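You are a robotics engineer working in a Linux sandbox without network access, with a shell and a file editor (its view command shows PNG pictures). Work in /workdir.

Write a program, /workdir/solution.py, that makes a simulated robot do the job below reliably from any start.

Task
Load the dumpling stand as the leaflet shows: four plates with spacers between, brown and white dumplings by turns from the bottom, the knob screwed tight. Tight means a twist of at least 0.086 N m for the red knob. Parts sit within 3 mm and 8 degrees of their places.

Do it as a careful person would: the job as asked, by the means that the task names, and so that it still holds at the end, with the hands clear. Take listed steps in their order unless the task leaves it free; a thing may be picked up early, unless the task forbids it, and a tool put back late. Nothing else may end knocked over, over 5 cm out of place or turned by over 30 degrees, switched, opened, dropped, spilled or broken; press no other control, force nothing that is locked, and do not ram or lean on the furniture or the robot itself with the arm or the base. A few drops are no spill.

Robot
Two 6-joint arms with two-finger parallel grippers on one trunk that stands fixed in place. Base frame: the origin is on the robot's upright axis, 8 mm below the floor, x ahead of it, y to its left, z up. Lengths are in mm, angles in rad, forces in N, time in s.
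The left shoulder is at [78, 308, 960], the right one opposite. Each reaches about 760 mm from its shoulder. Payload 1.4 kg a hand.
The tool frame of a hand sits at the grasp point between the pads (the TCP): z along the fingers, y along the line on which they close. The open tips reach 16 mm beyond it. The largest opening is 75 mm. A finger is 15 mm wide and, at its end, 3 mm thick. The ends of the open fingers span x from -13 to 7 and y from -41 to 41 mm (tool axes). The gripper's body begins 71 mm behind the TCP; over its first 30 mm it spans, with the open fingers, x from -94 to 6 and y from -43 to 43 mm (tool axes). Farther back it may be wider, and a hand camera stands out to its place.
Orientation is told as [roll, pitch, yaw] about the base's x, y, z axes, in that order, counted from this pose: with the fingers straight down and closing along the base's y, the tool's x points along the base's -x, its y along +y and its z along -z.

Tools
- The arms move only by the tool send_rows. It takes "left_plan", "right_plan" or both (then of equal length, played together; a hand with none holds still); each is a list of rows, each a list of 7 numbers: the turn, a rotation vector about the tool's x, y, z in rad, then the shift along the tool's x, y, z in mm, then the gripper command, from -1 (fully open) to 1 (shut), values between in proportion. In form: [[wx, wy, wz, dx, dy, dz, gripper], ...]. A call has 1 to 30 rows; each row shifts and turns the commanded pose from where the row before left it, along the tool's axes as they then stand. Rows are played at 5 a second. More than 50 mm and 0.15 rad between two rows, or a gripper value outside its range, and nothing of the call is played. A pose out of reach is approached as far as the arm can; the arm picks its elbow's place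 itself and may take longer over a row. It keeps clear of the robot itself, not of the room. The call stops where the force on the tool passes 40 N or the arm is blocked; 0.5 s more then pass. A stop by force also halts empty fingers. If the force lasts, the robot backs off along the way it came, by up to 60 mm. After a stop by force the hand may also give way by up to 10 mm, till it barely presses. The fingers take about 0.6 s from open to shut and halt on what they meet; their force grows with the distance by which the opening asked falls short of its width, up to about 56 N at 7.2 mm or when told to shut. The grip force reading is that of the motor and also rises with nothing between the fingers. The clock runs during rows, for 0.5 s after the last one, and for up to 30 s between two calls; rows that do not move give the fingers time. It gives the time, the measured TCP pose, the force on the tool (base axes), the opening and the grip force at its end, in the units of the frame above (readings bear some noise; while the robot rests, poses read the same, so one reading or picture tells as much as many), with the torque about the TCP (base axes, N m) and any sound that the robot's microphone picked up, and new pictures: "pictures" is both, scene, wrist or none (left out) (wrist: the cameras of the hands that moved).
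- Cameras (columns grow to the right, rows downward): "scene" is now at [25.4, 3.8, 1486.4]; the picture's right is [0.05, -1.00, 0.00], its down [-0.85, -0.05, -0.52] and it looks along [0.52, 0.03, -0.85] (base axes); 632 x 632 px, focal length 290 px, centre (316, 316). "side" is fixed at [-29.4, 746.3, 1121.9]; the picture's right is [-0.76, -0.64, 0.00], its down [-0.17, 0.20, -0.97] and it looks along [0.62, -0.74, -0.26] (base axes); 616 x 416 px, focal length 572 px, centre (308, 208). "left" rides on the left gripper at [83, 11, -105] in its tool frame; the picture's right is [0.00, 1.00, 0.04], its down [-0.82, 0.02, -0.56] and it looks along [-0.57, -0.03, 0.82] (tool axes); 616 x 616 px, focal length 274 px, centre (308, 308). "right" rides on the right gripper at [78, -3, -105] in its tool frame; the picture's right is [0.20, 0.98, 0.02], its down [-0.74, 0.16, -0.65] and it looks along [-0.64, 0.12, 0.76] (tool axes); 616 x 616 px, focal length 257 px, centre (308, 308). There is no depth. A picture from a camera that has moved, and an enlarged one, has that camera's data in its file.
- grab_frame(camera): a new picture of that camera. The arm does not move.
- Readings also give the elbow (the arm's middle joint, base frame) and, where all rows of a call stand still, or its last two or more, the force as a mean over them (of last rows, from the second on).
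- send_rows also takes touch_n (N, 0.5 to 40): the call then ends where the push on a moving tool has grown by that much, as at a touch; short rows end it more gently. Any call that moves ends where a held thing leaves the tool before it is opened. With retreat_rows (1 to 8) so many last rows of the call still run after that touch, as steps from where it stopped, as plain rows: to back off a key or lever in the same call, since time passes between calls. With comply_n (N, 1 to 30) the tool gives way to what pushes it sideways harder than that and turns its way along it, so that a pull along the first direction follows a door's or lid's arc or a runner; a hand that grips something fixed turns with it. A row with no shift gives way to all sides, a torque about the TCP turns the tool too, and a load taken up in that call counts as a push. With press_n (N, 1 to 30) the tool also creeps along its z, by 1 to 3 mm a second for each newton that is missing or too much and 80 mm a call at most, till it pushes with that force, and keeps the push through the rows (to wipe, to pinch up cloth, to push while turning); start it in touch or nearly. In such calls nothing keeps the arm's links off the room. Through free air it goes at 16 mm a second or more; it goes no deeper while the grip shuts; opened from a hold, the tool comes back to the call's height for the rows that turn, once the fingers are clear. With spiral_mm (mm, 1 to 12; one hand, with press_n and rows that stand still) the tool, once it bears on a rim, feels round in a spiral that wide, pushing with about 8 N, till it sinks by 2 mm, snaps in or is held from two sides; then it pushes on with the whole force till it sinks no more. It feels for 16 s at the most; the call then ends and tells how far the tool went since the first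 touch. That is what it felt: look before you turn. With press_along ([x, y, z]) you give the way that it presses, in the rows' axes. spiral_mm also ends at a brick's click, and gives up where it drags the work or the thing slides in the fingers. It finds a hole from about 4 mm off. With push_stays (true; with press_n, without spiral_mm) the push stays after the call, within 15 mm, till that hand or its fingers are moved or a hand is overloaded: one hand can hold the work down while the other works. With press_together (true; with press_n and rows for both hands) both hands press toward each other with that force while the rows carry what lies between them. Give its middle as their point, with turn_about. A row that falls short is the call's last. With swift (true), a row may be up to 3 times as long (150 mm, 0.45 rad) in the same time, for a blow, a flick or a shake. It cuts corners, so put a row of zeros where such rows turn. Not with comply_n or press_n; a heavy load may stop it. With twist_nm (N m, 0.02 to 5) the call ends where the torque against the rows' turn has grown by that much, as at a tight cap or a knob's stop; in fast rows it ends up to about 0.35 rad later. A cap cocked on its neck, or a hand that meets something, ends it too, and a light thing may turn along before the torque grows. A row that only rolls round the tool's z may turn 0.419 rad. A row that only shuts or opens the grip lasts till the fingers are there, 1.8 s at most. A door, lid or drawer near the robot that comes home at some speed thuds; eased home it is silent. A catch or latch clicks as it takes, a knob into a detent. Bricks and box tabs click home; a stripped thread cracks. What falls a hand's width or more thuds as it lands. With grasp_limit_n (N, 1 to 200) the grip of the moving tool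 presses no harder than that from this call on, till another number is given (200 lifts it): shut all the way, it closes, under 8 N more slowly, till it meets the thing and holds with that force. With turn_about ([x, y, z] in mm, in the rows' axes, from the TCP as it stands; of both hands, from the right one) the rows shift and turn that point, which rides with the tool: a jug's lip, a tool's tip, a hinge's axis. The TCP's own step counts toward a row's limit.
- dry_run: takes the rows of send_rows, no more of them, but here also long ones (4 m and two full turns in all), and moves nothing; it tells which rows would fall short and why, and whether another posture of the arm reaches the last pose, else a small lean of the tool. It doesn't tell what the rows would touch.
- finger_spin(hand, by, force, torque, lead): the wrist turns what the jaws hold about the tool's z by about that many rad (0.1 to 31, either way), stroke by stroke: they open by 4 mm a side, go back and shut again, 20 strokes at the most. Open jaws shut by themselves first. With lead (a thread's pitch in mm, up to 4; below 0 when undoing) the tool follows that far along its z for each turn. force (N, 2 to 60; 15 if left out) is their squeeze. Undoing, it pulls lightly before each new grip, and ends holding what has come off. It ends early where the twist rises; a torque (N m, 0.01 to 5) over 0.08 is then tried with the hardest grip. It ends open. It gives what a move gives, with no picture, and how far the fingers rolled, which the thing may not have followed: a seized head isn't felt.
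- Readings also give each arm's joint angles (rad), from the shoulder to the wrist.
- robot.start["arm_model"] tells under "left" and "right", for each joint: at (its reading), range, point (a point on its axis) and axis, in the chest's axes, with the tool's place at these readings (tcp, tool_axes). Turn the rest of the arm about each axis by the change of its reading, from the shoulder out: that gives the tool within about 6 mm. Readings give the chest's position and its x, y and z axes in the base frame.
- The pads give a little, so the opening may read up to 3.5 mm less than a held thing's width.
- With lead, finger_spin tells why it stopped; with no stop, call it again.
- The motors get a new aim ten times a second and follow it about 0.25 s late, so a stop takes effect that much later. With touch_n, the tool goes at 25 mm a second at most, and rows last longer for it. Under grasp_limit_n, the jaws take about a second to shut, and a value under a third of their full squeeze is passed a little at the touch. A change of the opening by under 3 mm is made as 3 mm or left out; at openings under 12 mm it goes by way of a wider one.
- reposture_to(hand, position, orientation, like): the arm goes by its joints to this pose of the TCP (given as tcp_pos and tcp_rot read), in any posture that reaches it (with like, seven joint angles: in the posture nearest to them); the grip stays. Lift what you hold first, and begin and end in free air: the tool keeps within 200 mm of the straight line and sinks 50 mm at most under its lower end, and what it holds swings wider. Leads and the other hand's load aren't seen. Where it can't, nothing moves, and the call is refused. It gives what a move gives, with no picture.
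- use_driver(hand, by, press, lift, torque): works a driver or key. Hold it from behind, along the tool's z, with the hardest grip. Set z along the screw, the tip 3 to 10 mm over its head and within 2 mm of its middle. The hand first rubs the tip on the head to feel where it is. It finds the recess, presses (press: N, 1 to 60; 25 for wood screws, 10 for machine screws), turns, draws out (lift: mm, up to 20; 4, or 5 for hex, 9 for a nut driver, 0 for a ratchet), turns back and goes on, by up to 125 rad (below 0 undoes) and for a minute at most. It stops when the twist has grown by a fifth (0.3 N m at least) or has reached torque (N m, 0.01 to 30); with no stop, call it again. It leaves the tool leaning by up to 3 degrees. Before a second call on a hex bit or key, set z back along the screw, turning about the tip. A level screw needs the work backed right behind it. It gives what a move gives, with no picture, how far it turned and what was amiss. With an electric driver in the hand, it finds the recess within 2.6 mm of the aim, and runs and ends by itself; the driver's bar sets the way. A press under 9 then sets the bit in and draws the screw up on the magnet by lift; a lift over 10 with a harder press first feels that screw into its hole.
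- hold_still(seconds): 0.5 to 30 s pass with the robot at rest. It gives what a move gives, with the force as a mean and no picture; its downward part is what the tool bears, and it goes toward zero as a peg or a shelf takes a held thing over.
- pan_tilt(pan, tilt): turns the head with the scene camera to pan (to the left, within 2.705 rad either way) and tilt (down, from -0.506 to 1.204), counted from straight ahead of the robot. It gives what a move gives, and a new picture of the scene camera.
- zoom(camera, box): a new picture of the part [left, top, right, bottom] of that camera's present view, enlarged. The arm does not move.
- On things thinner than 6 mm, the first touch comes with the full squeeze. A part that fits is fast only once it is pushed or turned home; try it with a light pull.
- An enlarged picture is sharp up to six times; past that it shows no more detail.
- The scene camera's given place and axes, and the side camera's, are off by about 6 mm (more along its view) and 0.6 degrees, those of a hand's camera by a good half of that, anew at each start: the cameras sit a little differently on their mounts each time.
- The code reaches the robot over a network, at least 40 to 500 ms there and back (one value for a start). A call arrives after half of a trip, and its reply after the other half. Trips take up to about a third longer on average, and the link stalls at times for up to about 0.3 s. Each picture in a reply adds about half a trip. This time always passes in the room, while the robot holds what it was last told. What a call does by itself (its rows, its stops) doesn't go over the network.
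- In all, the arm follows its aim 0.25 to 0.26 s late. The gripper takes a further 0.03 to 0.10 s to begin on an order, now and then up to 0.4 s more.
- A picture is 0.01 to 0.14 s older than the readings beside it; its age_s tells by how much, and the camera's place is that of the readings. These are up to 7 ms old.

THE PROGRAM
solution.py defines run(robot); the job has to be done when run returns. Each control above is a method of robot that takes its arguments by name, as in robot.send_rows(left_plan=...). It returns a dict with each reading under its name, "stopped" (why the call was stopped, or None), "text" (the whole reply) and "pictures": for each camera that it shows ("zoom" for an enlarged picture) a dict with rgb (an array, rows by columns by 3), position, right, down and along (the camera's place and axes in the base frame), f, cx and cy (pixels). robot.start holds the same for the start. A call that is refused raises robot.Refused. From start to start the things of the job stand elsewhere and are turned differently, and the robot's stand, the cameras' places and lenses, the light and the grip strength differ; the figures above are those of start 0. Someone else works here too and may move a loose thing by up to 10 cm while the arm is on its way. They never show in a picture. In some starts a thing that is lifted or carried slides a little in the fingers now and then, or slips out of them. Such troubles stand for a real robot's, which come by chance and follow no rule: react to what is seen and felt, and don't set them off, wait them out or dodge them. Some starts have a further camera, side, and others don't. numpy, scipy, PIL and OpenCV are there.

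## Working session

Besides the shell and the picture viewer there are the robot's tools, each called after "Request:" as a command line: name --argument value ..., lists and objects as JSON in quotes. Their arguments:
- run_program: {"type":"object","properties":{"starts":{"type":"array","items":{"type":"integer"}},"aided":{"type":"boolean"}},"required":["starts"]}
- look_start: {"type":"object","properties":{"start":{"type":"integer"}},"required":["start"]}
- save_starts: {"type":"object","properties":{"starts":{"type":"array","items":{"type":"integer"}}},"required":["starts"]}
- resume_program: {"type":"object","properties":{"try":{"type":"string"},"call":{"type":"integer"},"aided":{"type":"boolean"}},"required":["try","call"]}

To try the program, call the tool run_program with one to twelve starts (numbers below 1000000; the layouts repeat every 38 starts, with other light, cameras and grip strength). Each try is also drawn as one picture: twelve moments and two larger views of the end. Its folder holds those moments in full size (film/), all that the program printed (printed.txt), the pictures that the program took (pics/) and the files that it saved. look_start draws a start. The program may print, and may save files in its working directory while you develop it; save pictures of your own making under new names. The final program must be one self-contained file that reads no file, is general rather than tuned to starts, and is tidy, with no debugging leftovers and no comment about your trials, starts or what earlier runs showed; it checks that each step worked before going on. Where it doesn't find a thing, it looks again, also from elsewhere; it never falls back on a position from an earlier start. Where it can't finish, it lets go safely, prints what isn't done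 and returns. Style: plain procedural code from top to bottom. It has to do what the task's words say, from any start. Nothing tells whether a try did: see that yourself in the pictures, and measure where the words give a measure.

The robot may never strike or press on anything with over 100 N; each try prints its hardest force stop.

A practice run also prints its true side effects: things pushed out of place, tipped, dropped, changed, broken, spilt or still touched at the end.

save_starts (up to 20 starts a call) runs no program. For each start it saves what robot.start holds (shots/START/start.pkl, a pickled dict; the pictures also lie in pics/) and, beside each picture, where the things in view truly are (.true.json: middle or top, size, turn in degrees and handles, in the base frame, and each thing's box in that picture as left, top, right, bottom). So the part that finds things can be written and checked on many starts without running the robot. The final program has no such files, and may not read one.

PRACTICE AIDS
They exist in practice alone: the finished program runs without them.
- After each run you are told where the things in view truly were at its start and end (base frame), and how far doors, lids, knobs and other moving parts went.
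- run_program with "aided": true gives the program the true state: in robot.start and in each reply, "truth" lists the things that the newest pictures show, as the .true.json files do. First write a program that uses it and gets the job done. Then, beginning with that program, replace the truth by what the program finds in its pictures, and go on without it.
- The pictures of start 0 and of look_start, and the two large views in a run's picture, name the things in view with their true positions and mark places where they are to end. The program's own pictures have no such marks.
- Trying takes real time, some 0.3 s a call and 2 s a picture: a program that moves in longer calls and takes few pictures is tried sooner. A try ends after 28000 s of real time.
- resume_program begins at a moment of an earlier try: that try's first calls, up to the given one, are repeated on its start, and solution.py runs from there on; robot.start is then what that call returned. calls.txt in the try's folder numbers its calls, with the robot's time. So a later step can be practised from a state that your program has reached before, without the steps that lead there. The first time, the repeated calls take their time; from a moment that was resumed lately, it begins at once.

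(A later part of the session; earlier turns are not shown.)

```bash
cd /workdir && wc -l src/*.py solution.py && cat mk.sh && cat src/5_task.py
```

```text
   218 src/1_geometry.py
   174 src/2_model.py
   335 src/3_vision.py
   225 src/4_motion.py
   787 src/5_task.py
    59 src/9_dev.py
  1798 solution.py
  3596 total
#!/bin/sh
cat /workdir/src/[1-9]_*.py "$@" > /workdir/solution.py


# ---------------------------------------------------------------- getting to know the scene

def park(robot, side):
    travel(robot, side, shift(230, 470 * SIDE[side], 1030) @ attitude(40 * DEG * SIDE[side], 15 * DEG))


def view(robot, side, point, distance, swing, tilt, other_at=()):
    """Brings an empty hand's camera to about that view of a point, clear of where the other hand is and will be."""
    around = surroundings(side, 75, other_at=[where(ARMS[OTHER[side]]), *other_at])
    options = []
    for far, aside, lean in itertools.product((0, 40, 80, 120, 160, -40), (0, -12, 12, -24, 24), (0, -10, 10, 20)):
        T = (shift(*point) @ attitude(radial(side, point) - SIDE[side] * (swing + aside) * DEG, (tilt + lean) * DEG)
             @ shift(.34 * (distance + far) - 83, 0, 105 - .94 * (distance + far)))
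        options.append((3 * clearance(around, T, 30) - abs(far) / 4 - abs(aside) - lean ** 2 / 10, T))
    ARMS[side]['grip'] = -1
    travel(robot, side, max(options, key=lambda option: option[0])[1])


def watch(robot, side, other_at=()):
    view(robot, side, on_rod(110 + 10 * len(tiers())), 350, 30, 42, other_at)


def doubt_stand(slack=2):
    """After a touch the stand may stand a little elsewhere, and its plates may have turned or tipped."""
    stand = MODEL['stand']
    T = where(stand)
    attach(stand, MODEL['board'], shift(*T[:2, 3], 0) @ turn(2, bearing(T[:3, 0])), [slack, slack, .7, .003, .003, .02])
    for plate in tiers():
        loosen(plate, np.array([.1, .1, .05, .01, .01, .02]) * (2.5 if plate is tiers()[-1] else 1))


def survey(robot):
    """Looks the table over with the arms aside, and finds every part that is not where it was."""
    stand = MODEL['stand']
    for side in SIDE:
        park(robot, side)
    regions = [np.array([480, y, 750]) for y in (0, 330, -330)]
    pictures = [snap(robot, 'scene', region, 540) for region in regions]
    if LOADED and match(pictures[0], tiers()[-1])[0] < .55:
        doubt_stand(10)
        steps = range(-110, 111, 22)
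        seek(pictures[0], stand, [shift(x, y, 0) for x in steps for y in steps], [stand] + LOADED[-5:])
        find_turn(pictures[0], tiers()[-1], -np.pi, np.pi)
    for part in PARTS:
        part.update(seen=False, doubts=0)
    for picture in pictures:
        study(picture)
    for part in parts(state='loose'):
        if not (confirmed(part) or part is stand and LOADED):
            part['state'] = 'missing'
    find_missing(pictures)
    for side, region in (('right', regions[0]), ('left', regions[0]), ('left', regions[1]), ('right', regions[2])):
        if parts(state='missing') and not held(side):
            view(robot, side, region, 350, 0, 10)
            picture = snap(robot, side, region, 540)
            study(picture)
            find_missing([picture])
            park(robot, side)
    find_tray(pictures)
    if stand['state'] == 'missing':
        raise RuntimeError('the stand is nowhere to be seen')


def find_turn(picture, node, low, high):
    """Finds how far, between two angles, the stand or its top plate has turned."""
    loosen(node, [0, 0, 0, 0, 0, .06])
    moves = [turn(2, angle) for angle in np.linspace(low, high, int(abs(high - low) / (8 * DEG)) + 2)]
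    plates = tiers()[-2:] if node is MODEL['stand'] else [node]
    seek(picture, node, moves, plates + [part for plate in plates for part in LOADED if part['on'] is plate])


def calibrate(robot):
    for side in SIDE:
        for offset, distance, swing, tilt in (((-40, 60, 0), 330, 0, 25), ((-60, 280, 0), 250, -30, 20),
                                              ((-40, -80, 0), 250, -25, 35), ((0, 120, 0), 230, 35, 40)):
            view(robot, side, on_rod(0) + np.multiply(offset, (1, SIDE[side], 1)), distance, swing, tilt)
            look(robot, [side])
        watch(robot, side)
        look(robot, [side])
    for part in parts(state='loose'):
        part['home'][:2] = middle(part)[:2]


# ---------------------------------------------------------------- choosing grips

PAD = shift(-1, 0, -10)
GRIP_HEIGHT = {'stand': 186, 'plate': 22, 'spacer': 19.5, 'dumpling': 18, 'knob': 34}
GRIP_WIDTH = {'stand': 8, 'plate': 18, 'spacer': 18, 'dumpling': 33.5, 'knob': 31}
GRIP_FORCE = {'stand': 200, 'plate': 40, 'spacer': 25, 'dumpling': .88, 'knob': 30}
JAW_STEP, TOUCH = 3, .22
TILTS = {'stand': (55, 70, 85), 'plate': (54.5, 53, 50, 45, 30, 10), 'spacer': (54.5, 53, 50, 45, 30, 10),
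         'dumpling': (45, 50, 40, 55, 30, 0), 'knob': (52, 57, 45, 30, 10)}
SWINGS = np.arange(-100, 101, 10) * DEG


def heading_of(T):
    return bearing(T[:3, 1]) - np.pi / 2


def gripping(part, heading, tilt):
    """The tool pose that has a part between the pads, the fingertips 8.5 mm lower but off its floor."""
    T = sized(where(part))
    point = apply(T, [0, 0, GRIP_HEIGHT[part['kind']]])
    if lean_of(where(part)) > 25 * DEG and part['kind'] != 'knob':
        point = middle(part) + [0, 0, 3]
    return shift(*point) @ shift(0, 0, 6 * (np.cos(tilt) + abs(np.sin(tilt))) - 8.5) @ attitude(heading, tilt) @ PAD


def placing(kind, in_hand, point, heading, lean=0):
    """The tool pose that rests a held part on a point, upright or with a lean toward the heading."""
    T = turn(2, heading) @ turn(1, lean)
    if abs(lean) > 10 * DEG:
        corners = apply(sized(T), np.vstack([body['corners'] for body in SOLIDS[kind]]))
        T = shift(*-corners[:, :2].mean(0), -corners[:, 2].min()) @ T
    return shift(*point) @ T @ turn(2, -heading_of(inv(in_hand))) @ inv(in_hand)


def ease(around, poses, enough=10):
    """How good a set of poses is: by free room, by distance from the joints' limits and by a straight wrist."""
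    room = min(clearance(around, T, enough) for T in poses)
    margin = min(joints_for(around['side'], T)[1] for T in poses)
    swing = wrap(heading_of(poses[0]) - radial(around['side'], poses[0][:3, 3]))
    score = room + 3 * min(room - 3, 0) + 15 * min(margin, .35) - 2 * swing ** 2
    return score + RNG.normal(0, max(MODEL['troubles'] - 1, 0)) if room > 0 else -np.inf


def spot(point, lift=35, lean=0):
    """A target: the point on which a part is to rest, from how high it comes down, and how it leans."""
    return {'point': point, 'lift': lift, 'lean': lean * DEG}


def best_heading(side, part, in_hand, target):
    """The score and the heading with which a part so held is best lowered onto a target."""
    kind, point = part['kind'], target['point']
    around = surroundings(side, GRIP_WIDTH[kind] * MODEL['scale'] + 7, ignore=[part] + tiers(), other_at=[])
    options = []
    for heading in radial(side, point) + SWINGS:
        T = placing(kind, in_hand, point, heading, target['lean'])
        askew = wrap(bearing((T @ in_hand)[:3, 0]) - radial('right', point), 120 * DEG) * (kind == 'plate')
        options.append((ease(around, [T, raised(T, target['lift'])]) - 8 * abs(askew), heading))
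    return max(options)


def best_grip(choices, targets):
    """The part, arm, heading, tilt and target that serve best, or None. What the tiers will hem in goes first."""
    best, found = -np.inf, None
    for part, side in itertools.product(choices, SIDE):
        kind = part['kind']
        around = surroundings(side, GRIP_WIDTH[kind] * MODEL['scale'] + 12, ignore=[part] + tiers() * on_stand(part))
        tilts, headings = TILTS[kind], radial(side, middle(part)) + SWINGS
        if lean_of(where(part)) > 25 * DEG:
            tilts, headings = range(-55, 56, 10), bearing(where(part)[:3, 2]) + np.array([0, np.pi])
        across = max(0, -SIDE[side] * (middle(part) - on_rod(0))[1] - 80) / 5
        urgent = 1.5 * max(0, 105 - norm(middle(part) - on_rod(0)))
        for tilt in np.array(tilts) * DEG:
            picks = [(ease(around, [T, raised(T, 30)]) + urgent - across - 6 * (tilt < 35 * DEG), heading, T)
                     for heading in headings for T in [gripping(part, heading, tilt)]]
            for first, heading, T in sorted(picks, key=lambda pick: -pick[0])[:8 if kind == 'plate' else 2]:
                for target in targets if first + 15.3 > best else []:
                    score = first + best_heading(side, part, inv(T) @ where(part), target)[0]
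                    if score > best:
                        best, found = score, (part, side, heading, tilt, target)
    trace('plan', best, found)
    return found


def on_stand(part):
    return bool(norm((middle(part) - on_rod(0))[:2]) < RADIUS['plate'] and middle(part)[2] > on_rod(25)[2])


def room_at(point, newcomer):
    """The distance from a point on the board to the nearest other loose part, less the overhang of a loaded stand."""
    def overhang(part):
        kinds = part['kind'], newcomer['kind']
        return ('stand' in kinds) * (12 if 'plate' in kinds else 23)

    return min([norm(point[:2] - middle(part)[:2]) - RADIUS[part['kind']] - overhang(part)
                for part in parts(state='loose') if part is not newcomer] + [999])


def free_places(part):
    """The nearest places that this part, or one as large, has left free."""
    homes = [apply(where(MODEL['board']), other['home']) for other in PARTS
             if 'home' in other and RADIUS[other['kind']] >= RADIUS[part['kind']]]
    homes = [home for home in homes if room_at(home, part) > .9 * RADIUS[part['kind']]]
    return sorted(homes, key=lambda home: norm(home - middle(part)) + abs(home[0] - 400))[:4]


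# ---------------------------------------------------------------- picking and placing

def behold(robot, side, part):
    """Whether a part shows where it should: to a hand's camera or, if something is in the way, to the others."""
    part['doubts'] = 0
    look(robot, [side])
    if not part['seen']:
        look(robot, [OTHER[side], 'scene'], middle(part), 300)
    return confirmed(part)


def squeeze(robot, side):
    """The grip force as a mean of several readings, more of them if there is any."""
    readings = [ARMS[side]['squeeze']]
    while len(readings) < (6 if max(readings) > TOUCH else 3):
        readings.append(take_readings(robot.hold_still(seconds=.5))[side + '_gripper_force'])
    trace('note', 'squeeze', ARMS[side]['gap'] - 34.5 * MODEL['scale'], readings)
    return np.mean(readings)


def pinch(robot, side, width):
    """Takes a soft part by one least step of the jaws. It begins just clear of the part, as else it would dent it."""
    arm = ARMS[side]
    rest = [arm['q'] + arm['sag']] * 3

    def ask(gap):
        arm['grip'] = 1 - gap / 37.5
        with contextlib.suppress(RuntimeError):
            send(robot, side, rest, grasp_limit_n=200)

    begin = width + 3.8
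    for attempt in range(9):
        ask(begin + JAW_STEP)
        ask(arm['gap'] - .72 * JAW_STEP)
        clear = squeeze(robot, side) < TOUCH
        begin = arm['gap'] + (-1 if clear else 1)
        if clear:
            ask(arm['gap'] - .72 * JAW_STEP)
            if squeeze(robot, side) > GRIP_FORCE['dumpling'] - .025 * attempt:
                return True
    return False


def clamp(robot, side, kind):
    """Shuts the fingers on a hard part, a second time if a stop has halted them. Gives whether they hold it."""
    arm, width = ARMS[side], GRIP_WIDTH[kind] * MODEL['scale']
    for _ in range(2):
        set_fingers(robot, side, 0, GRIP_FORCE[kind])
        trace('note', 'gap', arm['gap'], width, arm['squeeze'])
        if arm['gap'] < width + 3 or arm['squeeze'] > 1:
            return .7 * width < arm['gap'] < width + 3
        set_fingers(robot, side, max(width + 15, arm['gap'] + 4))
    return False


def pick(robot, part, side, heading, tilt):
    arm, kind = ARMS[side], part['kind']
    width = GRIP_WIDTH[kind] * MODEL['scale']
    arm['grip'] = 1 - (width + 15) / 37.5
    T = gripping(part, heading, tilt)
    out = (way_out(surroundings(side, width + 15, ignore=[part]), T) - T)[:3, 3]

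    def goal(share):
        return shift(*share * out) @ gripping(part, heading, tilt)

    travel(robot, side, goal(1))
    loosen(part, np.r_[2 * norm(where(part)[:2, :3], axis=0), 0, 0, .03])
    if not behold(robot, side, part):
        MODEL['vacant'].append(middle(part))
        part['state'] = 'missing'
        raise RuntimeError(f'the {kind} is not where it was')
    if MODEL['troubles'] < 2 and any(other['doubts'] > 1.5 for other in parts(state='loose')):
        raise RuntimeError('something has been moved')
    glide(robot, side, goal(.45))
    settle(robot, side, goal(.45), 2, 3)
    glide(robot, side, raised(goal(0), 3), 4)
    behold(robot, side, part)
    settle(robot, side, goal(0), .9, .7)
    if not (pinch(robot, side, width) if kind == 'dumpling' else clamp(robot, side, kind)):
        raise RuntimeError(f'the fingers did not get hold of the {kind}')
    in_hand = inv(where(arm)) @ where(part)
    in_hand = shift(0, -apply(sized(in_hand), [0, 0, GRIP_HEIGHT[kind]])[1], 0) @ in_hand
    attach(part, arm, in_hand, [1, 1, .7, .03, .03, .05]).update(state='held', side=side)
    glide(robot, side, raised(where(arm), 30))
    picture = snap(robot, side)
    if kind == 'plate':
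        seek(picture, part, [turn(2, angle * DEG) for angle in range(-24, 25, 6)], [part])
    study(picture)


def rest_on(part, parent):
    attach(part, parent, inv(where(parent)) @ where(part), [1.5, 1.5, 2, .04, .04, .05])['state'] = 'loose'


def let_go(robot, side):
    """Opens the fingers a little and draws them off."""
    set_fingers(robot, side, ARMS[side]['gap'] + 9)
    back_off(robot, side)


def back_off(robot, side):
    arm = ARMS[side]
    glide(robot, side, way_out(surroundings(side, arm['gap'], held(side)), where(arm)))


def stand_confirmed():
    bases = [MODEL['stand']] + tiers()[-1:]
    return any(map(confirmed, bases)) and all(base['doubts'] < 1.5 for base in bases)


def sight(robot, side, part, point, width):
    """Measures a held part, which may have slid in the fingers, against the stand."""
    for slack in (1, 3, 6):
        loosen(part, slack * np.array([.7, .7, 1, .025, .025, .025]))
        loosen(MODEL['stand'], [slack - 1, slack - 1, 0, 0, 0, 0])
        look(robot, [side, OTHER[side]], point, width)
        if confirmed(part) and stand_confirmed():
            return
    raise RuntimeError(f"the held {part['kind']} or the stand is not where it should be")


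def set_down(robot, side, part, target):
    """Puts the held part down on the board."""
    heading = best_heading(side, part, part['pose'], target)[1]
    goal = placing(part['kind'], part['pose'], target['point'], heading, target['lean'])
    travel(robot, side, raised(goal, 35))
    loosen(part, [1, 1, 1, .03, .03, .03])
    look(robot, [side])
    goal = placing(part['kind'], part['pose'], target['point'], heading, target['lean'])
    glide(robot, side, raised(goal, 8), 4)
    settle(robot, side, raised(goal, 3), 3, 1)
< truncated lines 333-473 >
..., side, -16)
        doubt_stand()
    raise RuntimeError(f"the {part['kind']} does not go onto the rod")


def thread(robot, kind, colour):
    """Lowers a plate or a spacer down the rod."""
    height = stack_height()
    side, part, hold = fetch(robot, kind, colour, spot(on_rod(height), ROD_TOP + 22 - height, -1))
    start_on_rod(robot, side, part, hold)
    for stage in np.linspace(level(part), height + 1, int((ROD_TOP - height) / 35) + 2)[1:]:
        glide(robot, side, placing(kind, part['pose'], on_rod(stage), *hold), 3)
        if level(part) > stage + 12:
            break
    lowered = level(part) < height + 7
    trace('note', 'lowered', level(part) - height)
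    if not lowered:
        doubt_stand()
        sight(robot, side, part, middle(part), 260)
    drop_on_rod(part)
    let_go(robot, side)
    inspect(robot)
    trace('note', 'placed', part['seen'], part['pose'][:2, 3], level(part) - height, lean_of(part['pose']) / DEG)
    if part['doubts'] > .5 or not (part['seen'] or lowered):
        raise RuntimeError(f'the {kind} does not sit on the stand')
    return part


def stack(robot, kind, colour):
    part = left_on_rod(robot, kind)
    if not (part or LOADED or parts(state='held')):
        make_room(robot)
    return part or thread(robot, kind, colour)


def well_point(plate, index):
    return apply(sized(where(plate)) @ WELLS[index], [0, 0, WELL_FLOOR])


def off_place(part):
    """How far a part on the stand is from the middle of its well, or else from the rod."""
    places = [MODEL['scale'] * well[:2, 3] for well in WELLS] if part['kind'] == 'dumpling' else [0]
    return min(norm(part['pose'][:2, 3] - place) for place in places)


def well_angle(plate, index):
    """Where a well lies round the rod, counted from the side that faces the right arm."""
    return wrap(bearing(well_point(plate, index) - where(plate)[:3, 3]) - radial('right', on_rod(0)) - np.pi)


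def poking(plate, angle, swing, tilt):
    """The right tool's pose that has its shut fingertips on the floor of a well at that angle."""
    toward = radial('right', on_rod(0))
    point = apply(shift(*where(plate)[:3, 3]) @ sized(turn(2, toward + angle)), [-WELL_RING - 5, 0, WELL_FLOOR])
    return shift(*point) @ attitude(toward + swing, tilt) @ shift(-6, 0, -15)


def plan_sweep(plate, sweep):
    """The swing and tilt of the hand for each angle of a sweep, changing gently and clear of rod and parts."""
    around = surroundings('right', 0, ignore=LOADED, other_at=[])
    holds = np.array(list(itertools.product(range(-48, 49, 6), range(40, 56, 3)))) * DEG
    change = (((holds - holds[:, None]) / [14 * DEG, 8 * DEG]) ** 2).sum(2)
    costs, plans = np.zeros(len(holds)), [[]] * len(holds)
    for angle in sweep:
        room = np.array([clearance(around, raised(poking(plate, angle, *hold), 2)) for hold in holds])
        plans = [plans[before] + [hold] for before, hold in zip((costs + change).argmin(1), holds)]
        costs = (costs + change).min(1) + np.exp(np.minimum(10 - room, 40) / 2.5) + .3 * holds[:, 0] ** 2
    return np.array(plans[costs.argmin()])


def turn_plate(robot, plate, index, goal):
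    """Turns the top plate with the right hand's shut fingertips in an empty well."""
    angle = well_angle(plate, index)
    sweep = np.linspace(*sorted([angle, goal]), int(abs(goal - angle) / (8 * DEG)) + 2)
    holds = plan_sweep(plate, sweep)

    def pose(at, height=0):
        return raised(poking(plate, at, *(np.interp(at, sweep, column) for column in holds.T)), height)

    watch(robot, 'left', [pose(at, height) for at in sweep for height in (0, 50)])
    ARMS['right']['grip'] = 1
    travel(robot, 'right', pose(angle, 40))
    look(robot, SIDE, middle(plate), 200)
    if not plate['seen']:
        raise RuntimeError('the top plate is not where it was')
    glide(robot, 'right', pose(angle, 5), 5)
    settle(robot, 'right', pose(angle, 2), 2, 1.2)
    trace('note', 'drag', [round(min(clearance(surroundings('right', 0, ignore=LOADED), pose(a, h)) for a in np.linspace(angle, goal, 10))) for h in (2, 45)], (holds.T / DEG).round().astype(int).tolist())
    for _ in range(6):
        left = np.clip(goal - well_angle(plate, index), -70 * DEG, 70 * DEG)
        trace('note', 'turn left', left / DEG, 'slip', (angle - well_angle(plate, index)) / DEG)
        if abs(left) < 1.5 * DEG or abs(angle - well_angle(plate, index)) > 25 * DEG:
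            break
        arc = np.linspace(angle, angle + left, int(abs(left) / (3 * DEG)) + 3)
        follow(robot, 'right', [pose(at) for at in np.r_[angle, angle, arc]], learn=0, push=.8)
        angle += left
        doubt_stand()
        picture = snap(robot, 'left', middle(plate), 200)
        find_turn(picture, plate, 0, left)
        study(picture)
    glide(robot, 'right', raised(where(ARMS['right']), 45))
    inspect(robot)
    if not plate['seen']:
        raise RuntimeError('the top plate did not turn as it should')


def present_well(robot, plate):
    """Turns an empty well into reach; before the last dumpling, in line with the wells below."""
    empty = [i for i in range(3) if not any(part['on'] is plate and part['well'] == i for part in LOADED)]
    for _ in range(4):
        in_line = -60 * DEG + wrap(well_angle(tiers()[0], 0) + CREEP + 60 * DEG, 120 * DEG) * (len(tiers()) > 1)
        goal, allowed = np.clip(in_line, -72 * DEG, -48 * DEG), 10 * DEG
        if len(empty) == 1:
            goal = min(in_line + 120 * DEG * (in_line < -45 * DEG), 75 * DEG)
            allowed = (2.5 if len(tiers()) > 1 else 10) * DEG
        index = min(empty, key=lambda i: abs(well_angle(plate, i) - .3 * goal))
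        if abs(well_angle(plate, index) - goal) < allowed or any(map(on_stand, parts(state='loose'))):
            break
        turn_plate(robot, plate, index, goal)
    return index


def set_in(robot, kind, colour):
    """Sets a dumpling into a well of the top plate."""
    plate = tiers()[-1]
    index = plate['next'] = plate['next'] if parts(state='held') else present_well(robot, plate)
    side, part, hold = fetch(robot, kind, colour, spot(well_point(plate, index)))

    def goal(height):
        return placing(kind, part['pose'], well_point(plate, index) + [0, 0, height], *hold)

    travel(robot, side, goal(35))
    sight(robot, side, part, well_point(plate, index), 200)
    glide(robot, side, goal(6), 4)
    sight(robot, side, part, well_point(plate, index), 200)
    settle(robot, side, goal(1.8), .6, .9)
    rest_on(part, plate)
    part['pose'] = shift(*part['pose'][:2, 3], WELL_FLOOR)
    let_go(robot, side)
    inspect(robot)
    trace('note', 'placed', part['seen'], off_place(part), part['pose'][2, 3], lean_of(part['pose']) / DEG)
    if not part['seen'] or off_place(part) > 2 + .1 * MODEL['troubles'] or lean_of(part['pose']) > 6 * DEG:
        raise RuntimeError('the dumpling does not sit in the middle of its well')
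    part['well'] = index
    return part


# ---------------------------------------------------------------- the knob

TIGHT = .086
MOST_TURNS = 12


def set_knob(robot, kind, colour):
    side, knob, hold = fetch(robot, kind, colour, spot(on_rod(ROD_TOP - 8)))
    start_on_rod(robot, side, knob, hold)
    drop_on_rod(knob)
    let_go(robot, side)
    inspect(robot)
    trace('note', 'placed', knob['seen'], knob['pose'][:3, 3], level(knob), lean_of(knob['pose']) / DEG)
    if not knob['seen']:
        raise RuntimeError('the knob does not sit on the rod')
    return knob


def plan_strokes(knob):
    """The arm, the tilt and the run of headings that turn the knob farthest clockwise in one stroke."""
    options = []
    for side, tilt in itertools.product(SIDE, np.arange(50, 76, 5) * DEG):
        around = surroundings(side, 60, ignore=[knob, MODEL['stand']], other_at=[])
        headings = radial(side, on_rod(0)) + np.arange(65, -66, -5) * DEG
        poses = [gripping(knob, heading, tilt) for heading in headings]
        free = [clearance(around, T) > 8 and margin > .15 and agility(q) > .36
                for T in poses for q, margin in [joints_for(side, T)]]
        for usable, group in itertools.groupby(zip(free, headings), key=lambda pair: pair[0]):
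            stroke = [heading for _, heading in group]
            options.append((usable * len(stroke) - tilt, side, tilt, stroke))
    return max(options)[1:]


def turn_knob(robot, side, knob, path, push):
    """Turns the gripped knob under a push. Gives the angle by which the stand turned along, and the twist read."""
    before = bearing(where(tiers()[-2])[:3, 0])
    reply = follow(robot, side, path, learn=0, push=push)
    doubt_stand()
    loosen(MODEL['stand'], [0, 0, 0, .01, .01, 0])
    loosen(knob, [.2, .2, .5, .005, .005, 0])
    picture = snap(robot, OTHER[side], on_rod(130), 280)
    find_turn(picture, MODEL['stand'], 0, wrap(heading_of(path[-1]) - heading_of(path[0])))
    study(picture)
    along = wrap(before - bearing(where(tiers()[-2])[:3, 0]))
    trace('note', 'knob turned', heading_of(path[-1]) / DEG, 'along', along / DEG, 'level', level(knob), 'lean', lean_of(where(MODEL['stand'])) / DEG, 'M', reply[side + '_moment'])
    return along, reply[side + '_moment'][2]


def grip_knob(robot, side, knob, heading, tilt):
    """Opens the fingers round the knob, swings them to a heading and shuts them."""
    set_fingers(robot, side, 60)
    swing = np.linspace(heading + wrap(heading_of(where(ARMS[side])) - heading), heading, 22)
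    follow(robot, side, [gripping(knob, h, tilt) for h in swing])
    anchor(robot, side)
    doubt_stand()
    look(robot, SIDE, on_rod(130), 280)
    if not knob['seen']:
        raise RuntimeError('the knob is no longer on the rod')
    settle(robot, side, gripping(knob, heading, tilt), .9, 1.5)
    if not clamp(robot, side, 'knob'):
        raise RuntimeError('the fingers did not get hold of the knob')


def screw_down(robot, knob):
    """Screws the knob onto the top plate's hub and on, until the twist drags the pressed-down stand along."""
    side, tilt, stroke = plan_strokes(knob)
    swing = stroke[0] - stroke[-1]
    trace('note', 'strokes', side, tilt / DEG, np.degrees(stroke)[[0, -1]])
    watch(robot, OTHER[side], [gripping(knob, heading, tilt) for heading in stroke[::2]])
    travel(robot, side, raised(gripping(knob, stroke[0], tilt), 20) @ shift(0, 0, -25))
    glide(robot, side, gripping(knob, stroke[0], tilt))
    dragged = firm = 0
    for n in range(int(MOST_TURNS * 2 * np.pi / swing)):
        grip_knob(robot, side, knob, stroke[0], tilt)
        trace('step', 20, n)
        path = [gripping(knob, heading, tilt) for heading in stroke]
        piece, push = (3, 7) if level(knob) < stack_height() + 1.6 else (13, 3)
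        for first in range(0, len(path) - 1, piece):
            along, twist = turn_knob(robot, side, knob, path[first:first + piece + 1], push)
            flat = lean_of(where(MODEL['stand'])) < .7 * DEG
            dragged += along * (along > 2 * DEG and (flat or twist > 1.5 * TIGHT))
            firm = firm + 1 if twist > 2 * TIGHT else firm * (twist > TIGHT)
            if dragged > 5 * DEG and level(knob) > stack_height() + 3:
                grip_knob(robot, side, knob, stroke[-1], tilt)
                turn_knob(robot, side, knob, [gripping(knob, heading, tilt) for heading in stroke[:-21:-1]], 0)
                raise RuntimeError('the knob jams above its seat')
            if dragged > 4 * DEG and firm > 1 or dragged > 25 * DEG:
                let_go(robot, side)
                return knob
    raise RuntimeError('the knob does not come tight')


def screw_on(robot, kind, colour):
    return screw_down(robot, left_on_rod(robot, kind) or set_knob(robot, kind, colour))


# ---------------------------------------------------------------- the job

STEPS = [step for colour in ('brown', 'white', 'brown', 'white')
         for step in [(stack, 'plate', 'steel')] + [(set_in, 'dumpling', colour)] * 3 + [(stack, 'spacer', 'black')]]
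STEPS[-1] = (screw_on, 'knob', 'red')
TRIES = 8


def free_hands(robot):
    """Feels what the hands still hold, lets go of what is on the rod, and draws back from what is near."""
    for side, arm in ARMS.items():
        anchor(robot, side)
        for part in held(side):
            lost = squeeze(robot, side) < TOUCH if part['kind'] == 'dumpling' else not clamp(robot, side, part['kind'])
            if over_rod(part) and MODEL['stand']['doubts'] < 1.5 and (lost or level(part) < ROD_TOP - 3):
                drop_on_rod(part)
            elif lost:
                rest_on(part, MODEL['board'])
                part['state'] = 'missing'
        if arm['gap'] < 40 and not held(side):
            set_fingers(robot, side, arm['gap'] + 9)
        if clearance(surroundings(side, arm['gap']), where(arm)) < 15:
            back_off(robot, side)


def recover(robot):
    free_hands(robot)
    if MODEL['stand']['state'] == 'held':
        put_back(robot, MODEL['stand'])
    doubt_stand()
    survey(robot)


def persist(robot, action, *details):
    """Does a step. After a mishap it frees the hands, looks where everything is, and does it again."""
    for troubles in range(TRIES):
        MODEL['troubles'] = troubles
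        trace('step', len(LOADED), *details)
        try:
            if troubles or any(part['doubts'] > 2 for part in parts(state='loose')):
                recover(robot)
            return action(robot, *details)
        except (RuntimeError, ValueError, robot.Refused) as trouble:
            trace('note', 'TROUBLE', trouble, '' if isinstance(trouble, RuntimeError) else traceback.format_exc())
            reason = str(trouble)
    raise RuntimeError(reason)


def load(robot):
    for step in STEPS[len(LOADED):]:
        LOADED.append(persist(robot, *step))
        LOADED[-1]['state'] = 'placed'
    persist(robot, inspect)
    for part in LOADED:
        trace('note', 'final', nm(part), part['seen'], part['doubts'], off_place(part), lean_of(where(part)) / DEG)
        if part['doubts'] > 2 or off_place(part) > 3:
            print(f"Not sure: a {part['colour']} {part['kind']} may be out of its place.")


def withdraw(robot):
    """Puts down what is held and takes the hands clear."""
    free_hands(robot)
    for part in parts(state='held'):
        put_back(robot, part)
    for side in SIDE:
        park(robot, side)


def run(robot):
    build_model(robot.start)
    picture = take_readings(robot.pan_tilt(pan=0, tilt=1))['pictures']['scene']
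    attach(CAMERAS['scene'], None, read_camera(picture), [5, 5, 8, .01, .01, .01])
    try:
        persist(robot, survey)
        persist(robot, calibrate)
        load(robot)
    except RuntimeError as trouble:
        undone = ', '.join(f'{colour} {kind}' for _, kind, colour in STEPS[len(LOADED):])
        print(f"Stopped, as {trouble}. Not done: {undone or 'the last check'}.")
    try:
        withdraw(robot)
    except (RuntimeError, ValueError, robot.Refused) as trouble:
        print(f'The hands may not be clear: {trouble}.')
```

```bash
cd /workdir && sed -n 330,476p src/5_task.py
```

```text
        allowed = part['kind'] == 'dumpling' or leans[0] == 0 or (leans[0] == 90 and part['kind'] != 'plate')
        grip = allowed and best_grip([part], [spot(point, lean=lean) for point in free_places(part) for lean in leans])
        if grip:
            pick(robot, *grip[:4])
            set_down(robot, grip[1], part, grip[4])
            survey(robot)
            return
    raise RuntimeError(f"no {choices[0]['kind']} can be reached")


def make_room(robot):
    """Moves the stand, as little as will do, if it is out of an arm's reach or hemmed in."""
    stand = MODEL['stand']

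    def fits(point, spare):
        far = max(norm(point[:2] - where(arm['on'])[:2, 3]) for arm in ARMS.values())
        rim = norm(MODEL['tray'][:, :2] - point[:2], axis=1).min(initial=999)
        return (far < 668 - spare and point[0] < stand['home'][0] + 40 - spare
                and room_at(point, stand) > 58 + spare and (rim > 62 or not spare))

    if not fits(on_rod(0), 0):
        steps = sorted(itertools.product(range(-160, 101, 5), range(-120, 121, 5), [0]), key=norm)
        points = (on_rod(0) + step for spare in (10, 3) for step in steps if fits(on_rod(0) + step, spare))
        grip = best_grip([stand], [spot(point) for point in itertools.islice(points, 1)])
        if grip:
            pick(robot, *grip[:4])
            set_down(robot, grip[1], stand, grip[4])
            inspect(robot, 5)


def inspect(robot, slack=2):
    """Looks at the stand with both hands."""
    for side in sorted(SIDE, key=lambda side: norm(where(ARMS[side])[:2, 3] - on_rod(0)[:2])):
        watch(robot, side)
    doubt_stand(slack)
    for part in parts(kind='dumpling', state='placed'):
        loosen(part, [.5, .5, 0, 0, 0, 0])
    look(robot, SIDE, on_rod(95), 260)
    for plate in (tiers() + threaded('plate'))[-1:]:
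        if not plate['seen']:
            find_turn(snap(robot, 'left', middle(plate), 200), plate, -np.pi, np.pi)
            look(robot, SIDE, on_rod(95), 260)


def fetch(robot, kind, colour, target):
    """Gets such a part into a hand so that it can go to the target. Gives arm, part, and heading and lean."""
    for _ in range(5):
        for part in parts(state='held'):
            options = []
            for lean in target['lean'] + np.array([0, .03, -.03]):
                score, heading = best_heading(part['side'], part, part['pose'], dict(target, lean=lean))
                options.append((score - 100 * abs(lean), heading, lean))
            score, *hold = max(options)
            trace('note', 'hold', score, np.degrees(hold), 'tilt', 180 - lean_of(part['pose']) / DEG)
            if score > -np.inf:
                T = placing(kind, part['pose'], target['point'], *hold)
                watch(robot, OTHER[part['side']], [raised(T, up) for up in np.linspace(0, target['lift'] + 20, 4)])
                return part['side'], part, hold
            put_back(robot, part)
            survey(robot)
        choices = parts(kind=kind, colour=colour, state='loose')
        choices = [part for part in choices if on_stand(part)] or choices
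        if not choices:
            raise RuntimeError(f'no further {colour} {kind} is to be seen')
        for side in SIDE:
            watch(robot, side)
            anchor(robot, side)
        grip = best_grip(choices, [target])
        if grip:
            pick(robot, *grip[:4])
        else:
            set_aside(robot, choices)
    raise RuntimeError(f'no {kind} can be brought to the stand')


def put_back(robot, part):
    targets = [spot(point, lean=lean) for point in free_places(part) for lean in (0, 90, -90)]
    set_down(robot, part['side'], part, max(targets, key=lambda target: best_heading(
        part['side'], part, part['pose'], target)[0] - 30 * abs(target['lean'])))


# ---------------------------------------------------------------- loading the stand

CREEP = 2.5 * DEG  # a plate is dragged clockwise by about this much when the part above it is turned


def level(part):
    return apply(inv(sized(where(MODEL['stand']))), where(part)[:3, 3])[2]


def over_rod(part):
    return part['kind'] != 'stand' and norm(where(part)[:3, 3] - on_rod(level(part))) < 6


def stack_height():
    return COLLAR_TOP + sum(HEIGHT[part['kind']] for part in LOADED if part['kind'] in ('plate', 'spacer'))


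def drop_on_rod(part):
    """Notes that a part which has left the fingers on the rod should have slid down to its seat."""
    knob = part['kind'] == 'knob'
    turned = bearing((inv(where(MODEL['stand'])) @ where(part))[:3, 0])
    seat = shift(0, 0, (ROD_TOP - 8 if knob else stack_height()) * MODEL['scale']) @ turn(2, turned)
    attach(part, MODEL['stand'], seat, [.4, .4, 1 + knob, .02, .02, .08]).update(state='loose', doubts=0)


def left_on_rod(robot, kind):
    """The part that an interrupted step has already got onto the rod, or None."""
    for part in threaded(kind):
        inspect(robot)
        if not part['seen']:
            part['state'] = 'missing'
            raise RuntimeError(f'the {kind} is not on the rod')
        return part
    return None


def start_on_rod(robot, side, part, hold):
    """Brings the held part's hole over the rod's tip, and feels that it goes on."""
    def goal(height):
        return placing(part['kind'], part['pose'], on_rod(ROD_TOP + height), *hold)

    travel(robot, side, goal(22))
    sight(robot, side, part, on_rod(130), 280)
    for _ in range(5):
        settle(robot, side, goal(7), .9, 2)
        sight(robot, side, part, on_rod(ROD_TOP), 170)
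        settle(robot, side, goal(2.5), .5, 1.5)
        dip(robot, side, 17)
        trace('note', 'dip', level(part) - ROD_TOP, (where(part)[:3, 3] - on_rod(ROD_TOP))[:2])
        if level(part) < ROD_TOP - (5 if part['kind'] == 'knob' else 8) and over_rod(part):
            return
        dip(robot, side, -16)
        doubt_stand()
    raise RuntimeError(f"the {part['kind']} does not go onto the rod")


def thread(robot, kind, colour):
    """Lowers a plate or a spacer down the rod."""
    height = stack_height()
    side, part, hold = fetch(robot, kind, colour, spot(on_rod(height), ROD_TOP + 22 - height, -1))
    start_on_rod(robot, side, part, hold)
    for stage in np.linspace(level(part), height + 1, int((ROD_TOP - height) / 35) + 2)[1:]:
        glide(robot, side, placing(kind, part['pose'], on_rod(stage), *hold), 3)
        if level(part) > stage + 12:
            break
    lowered = level(part) < height + 7
```

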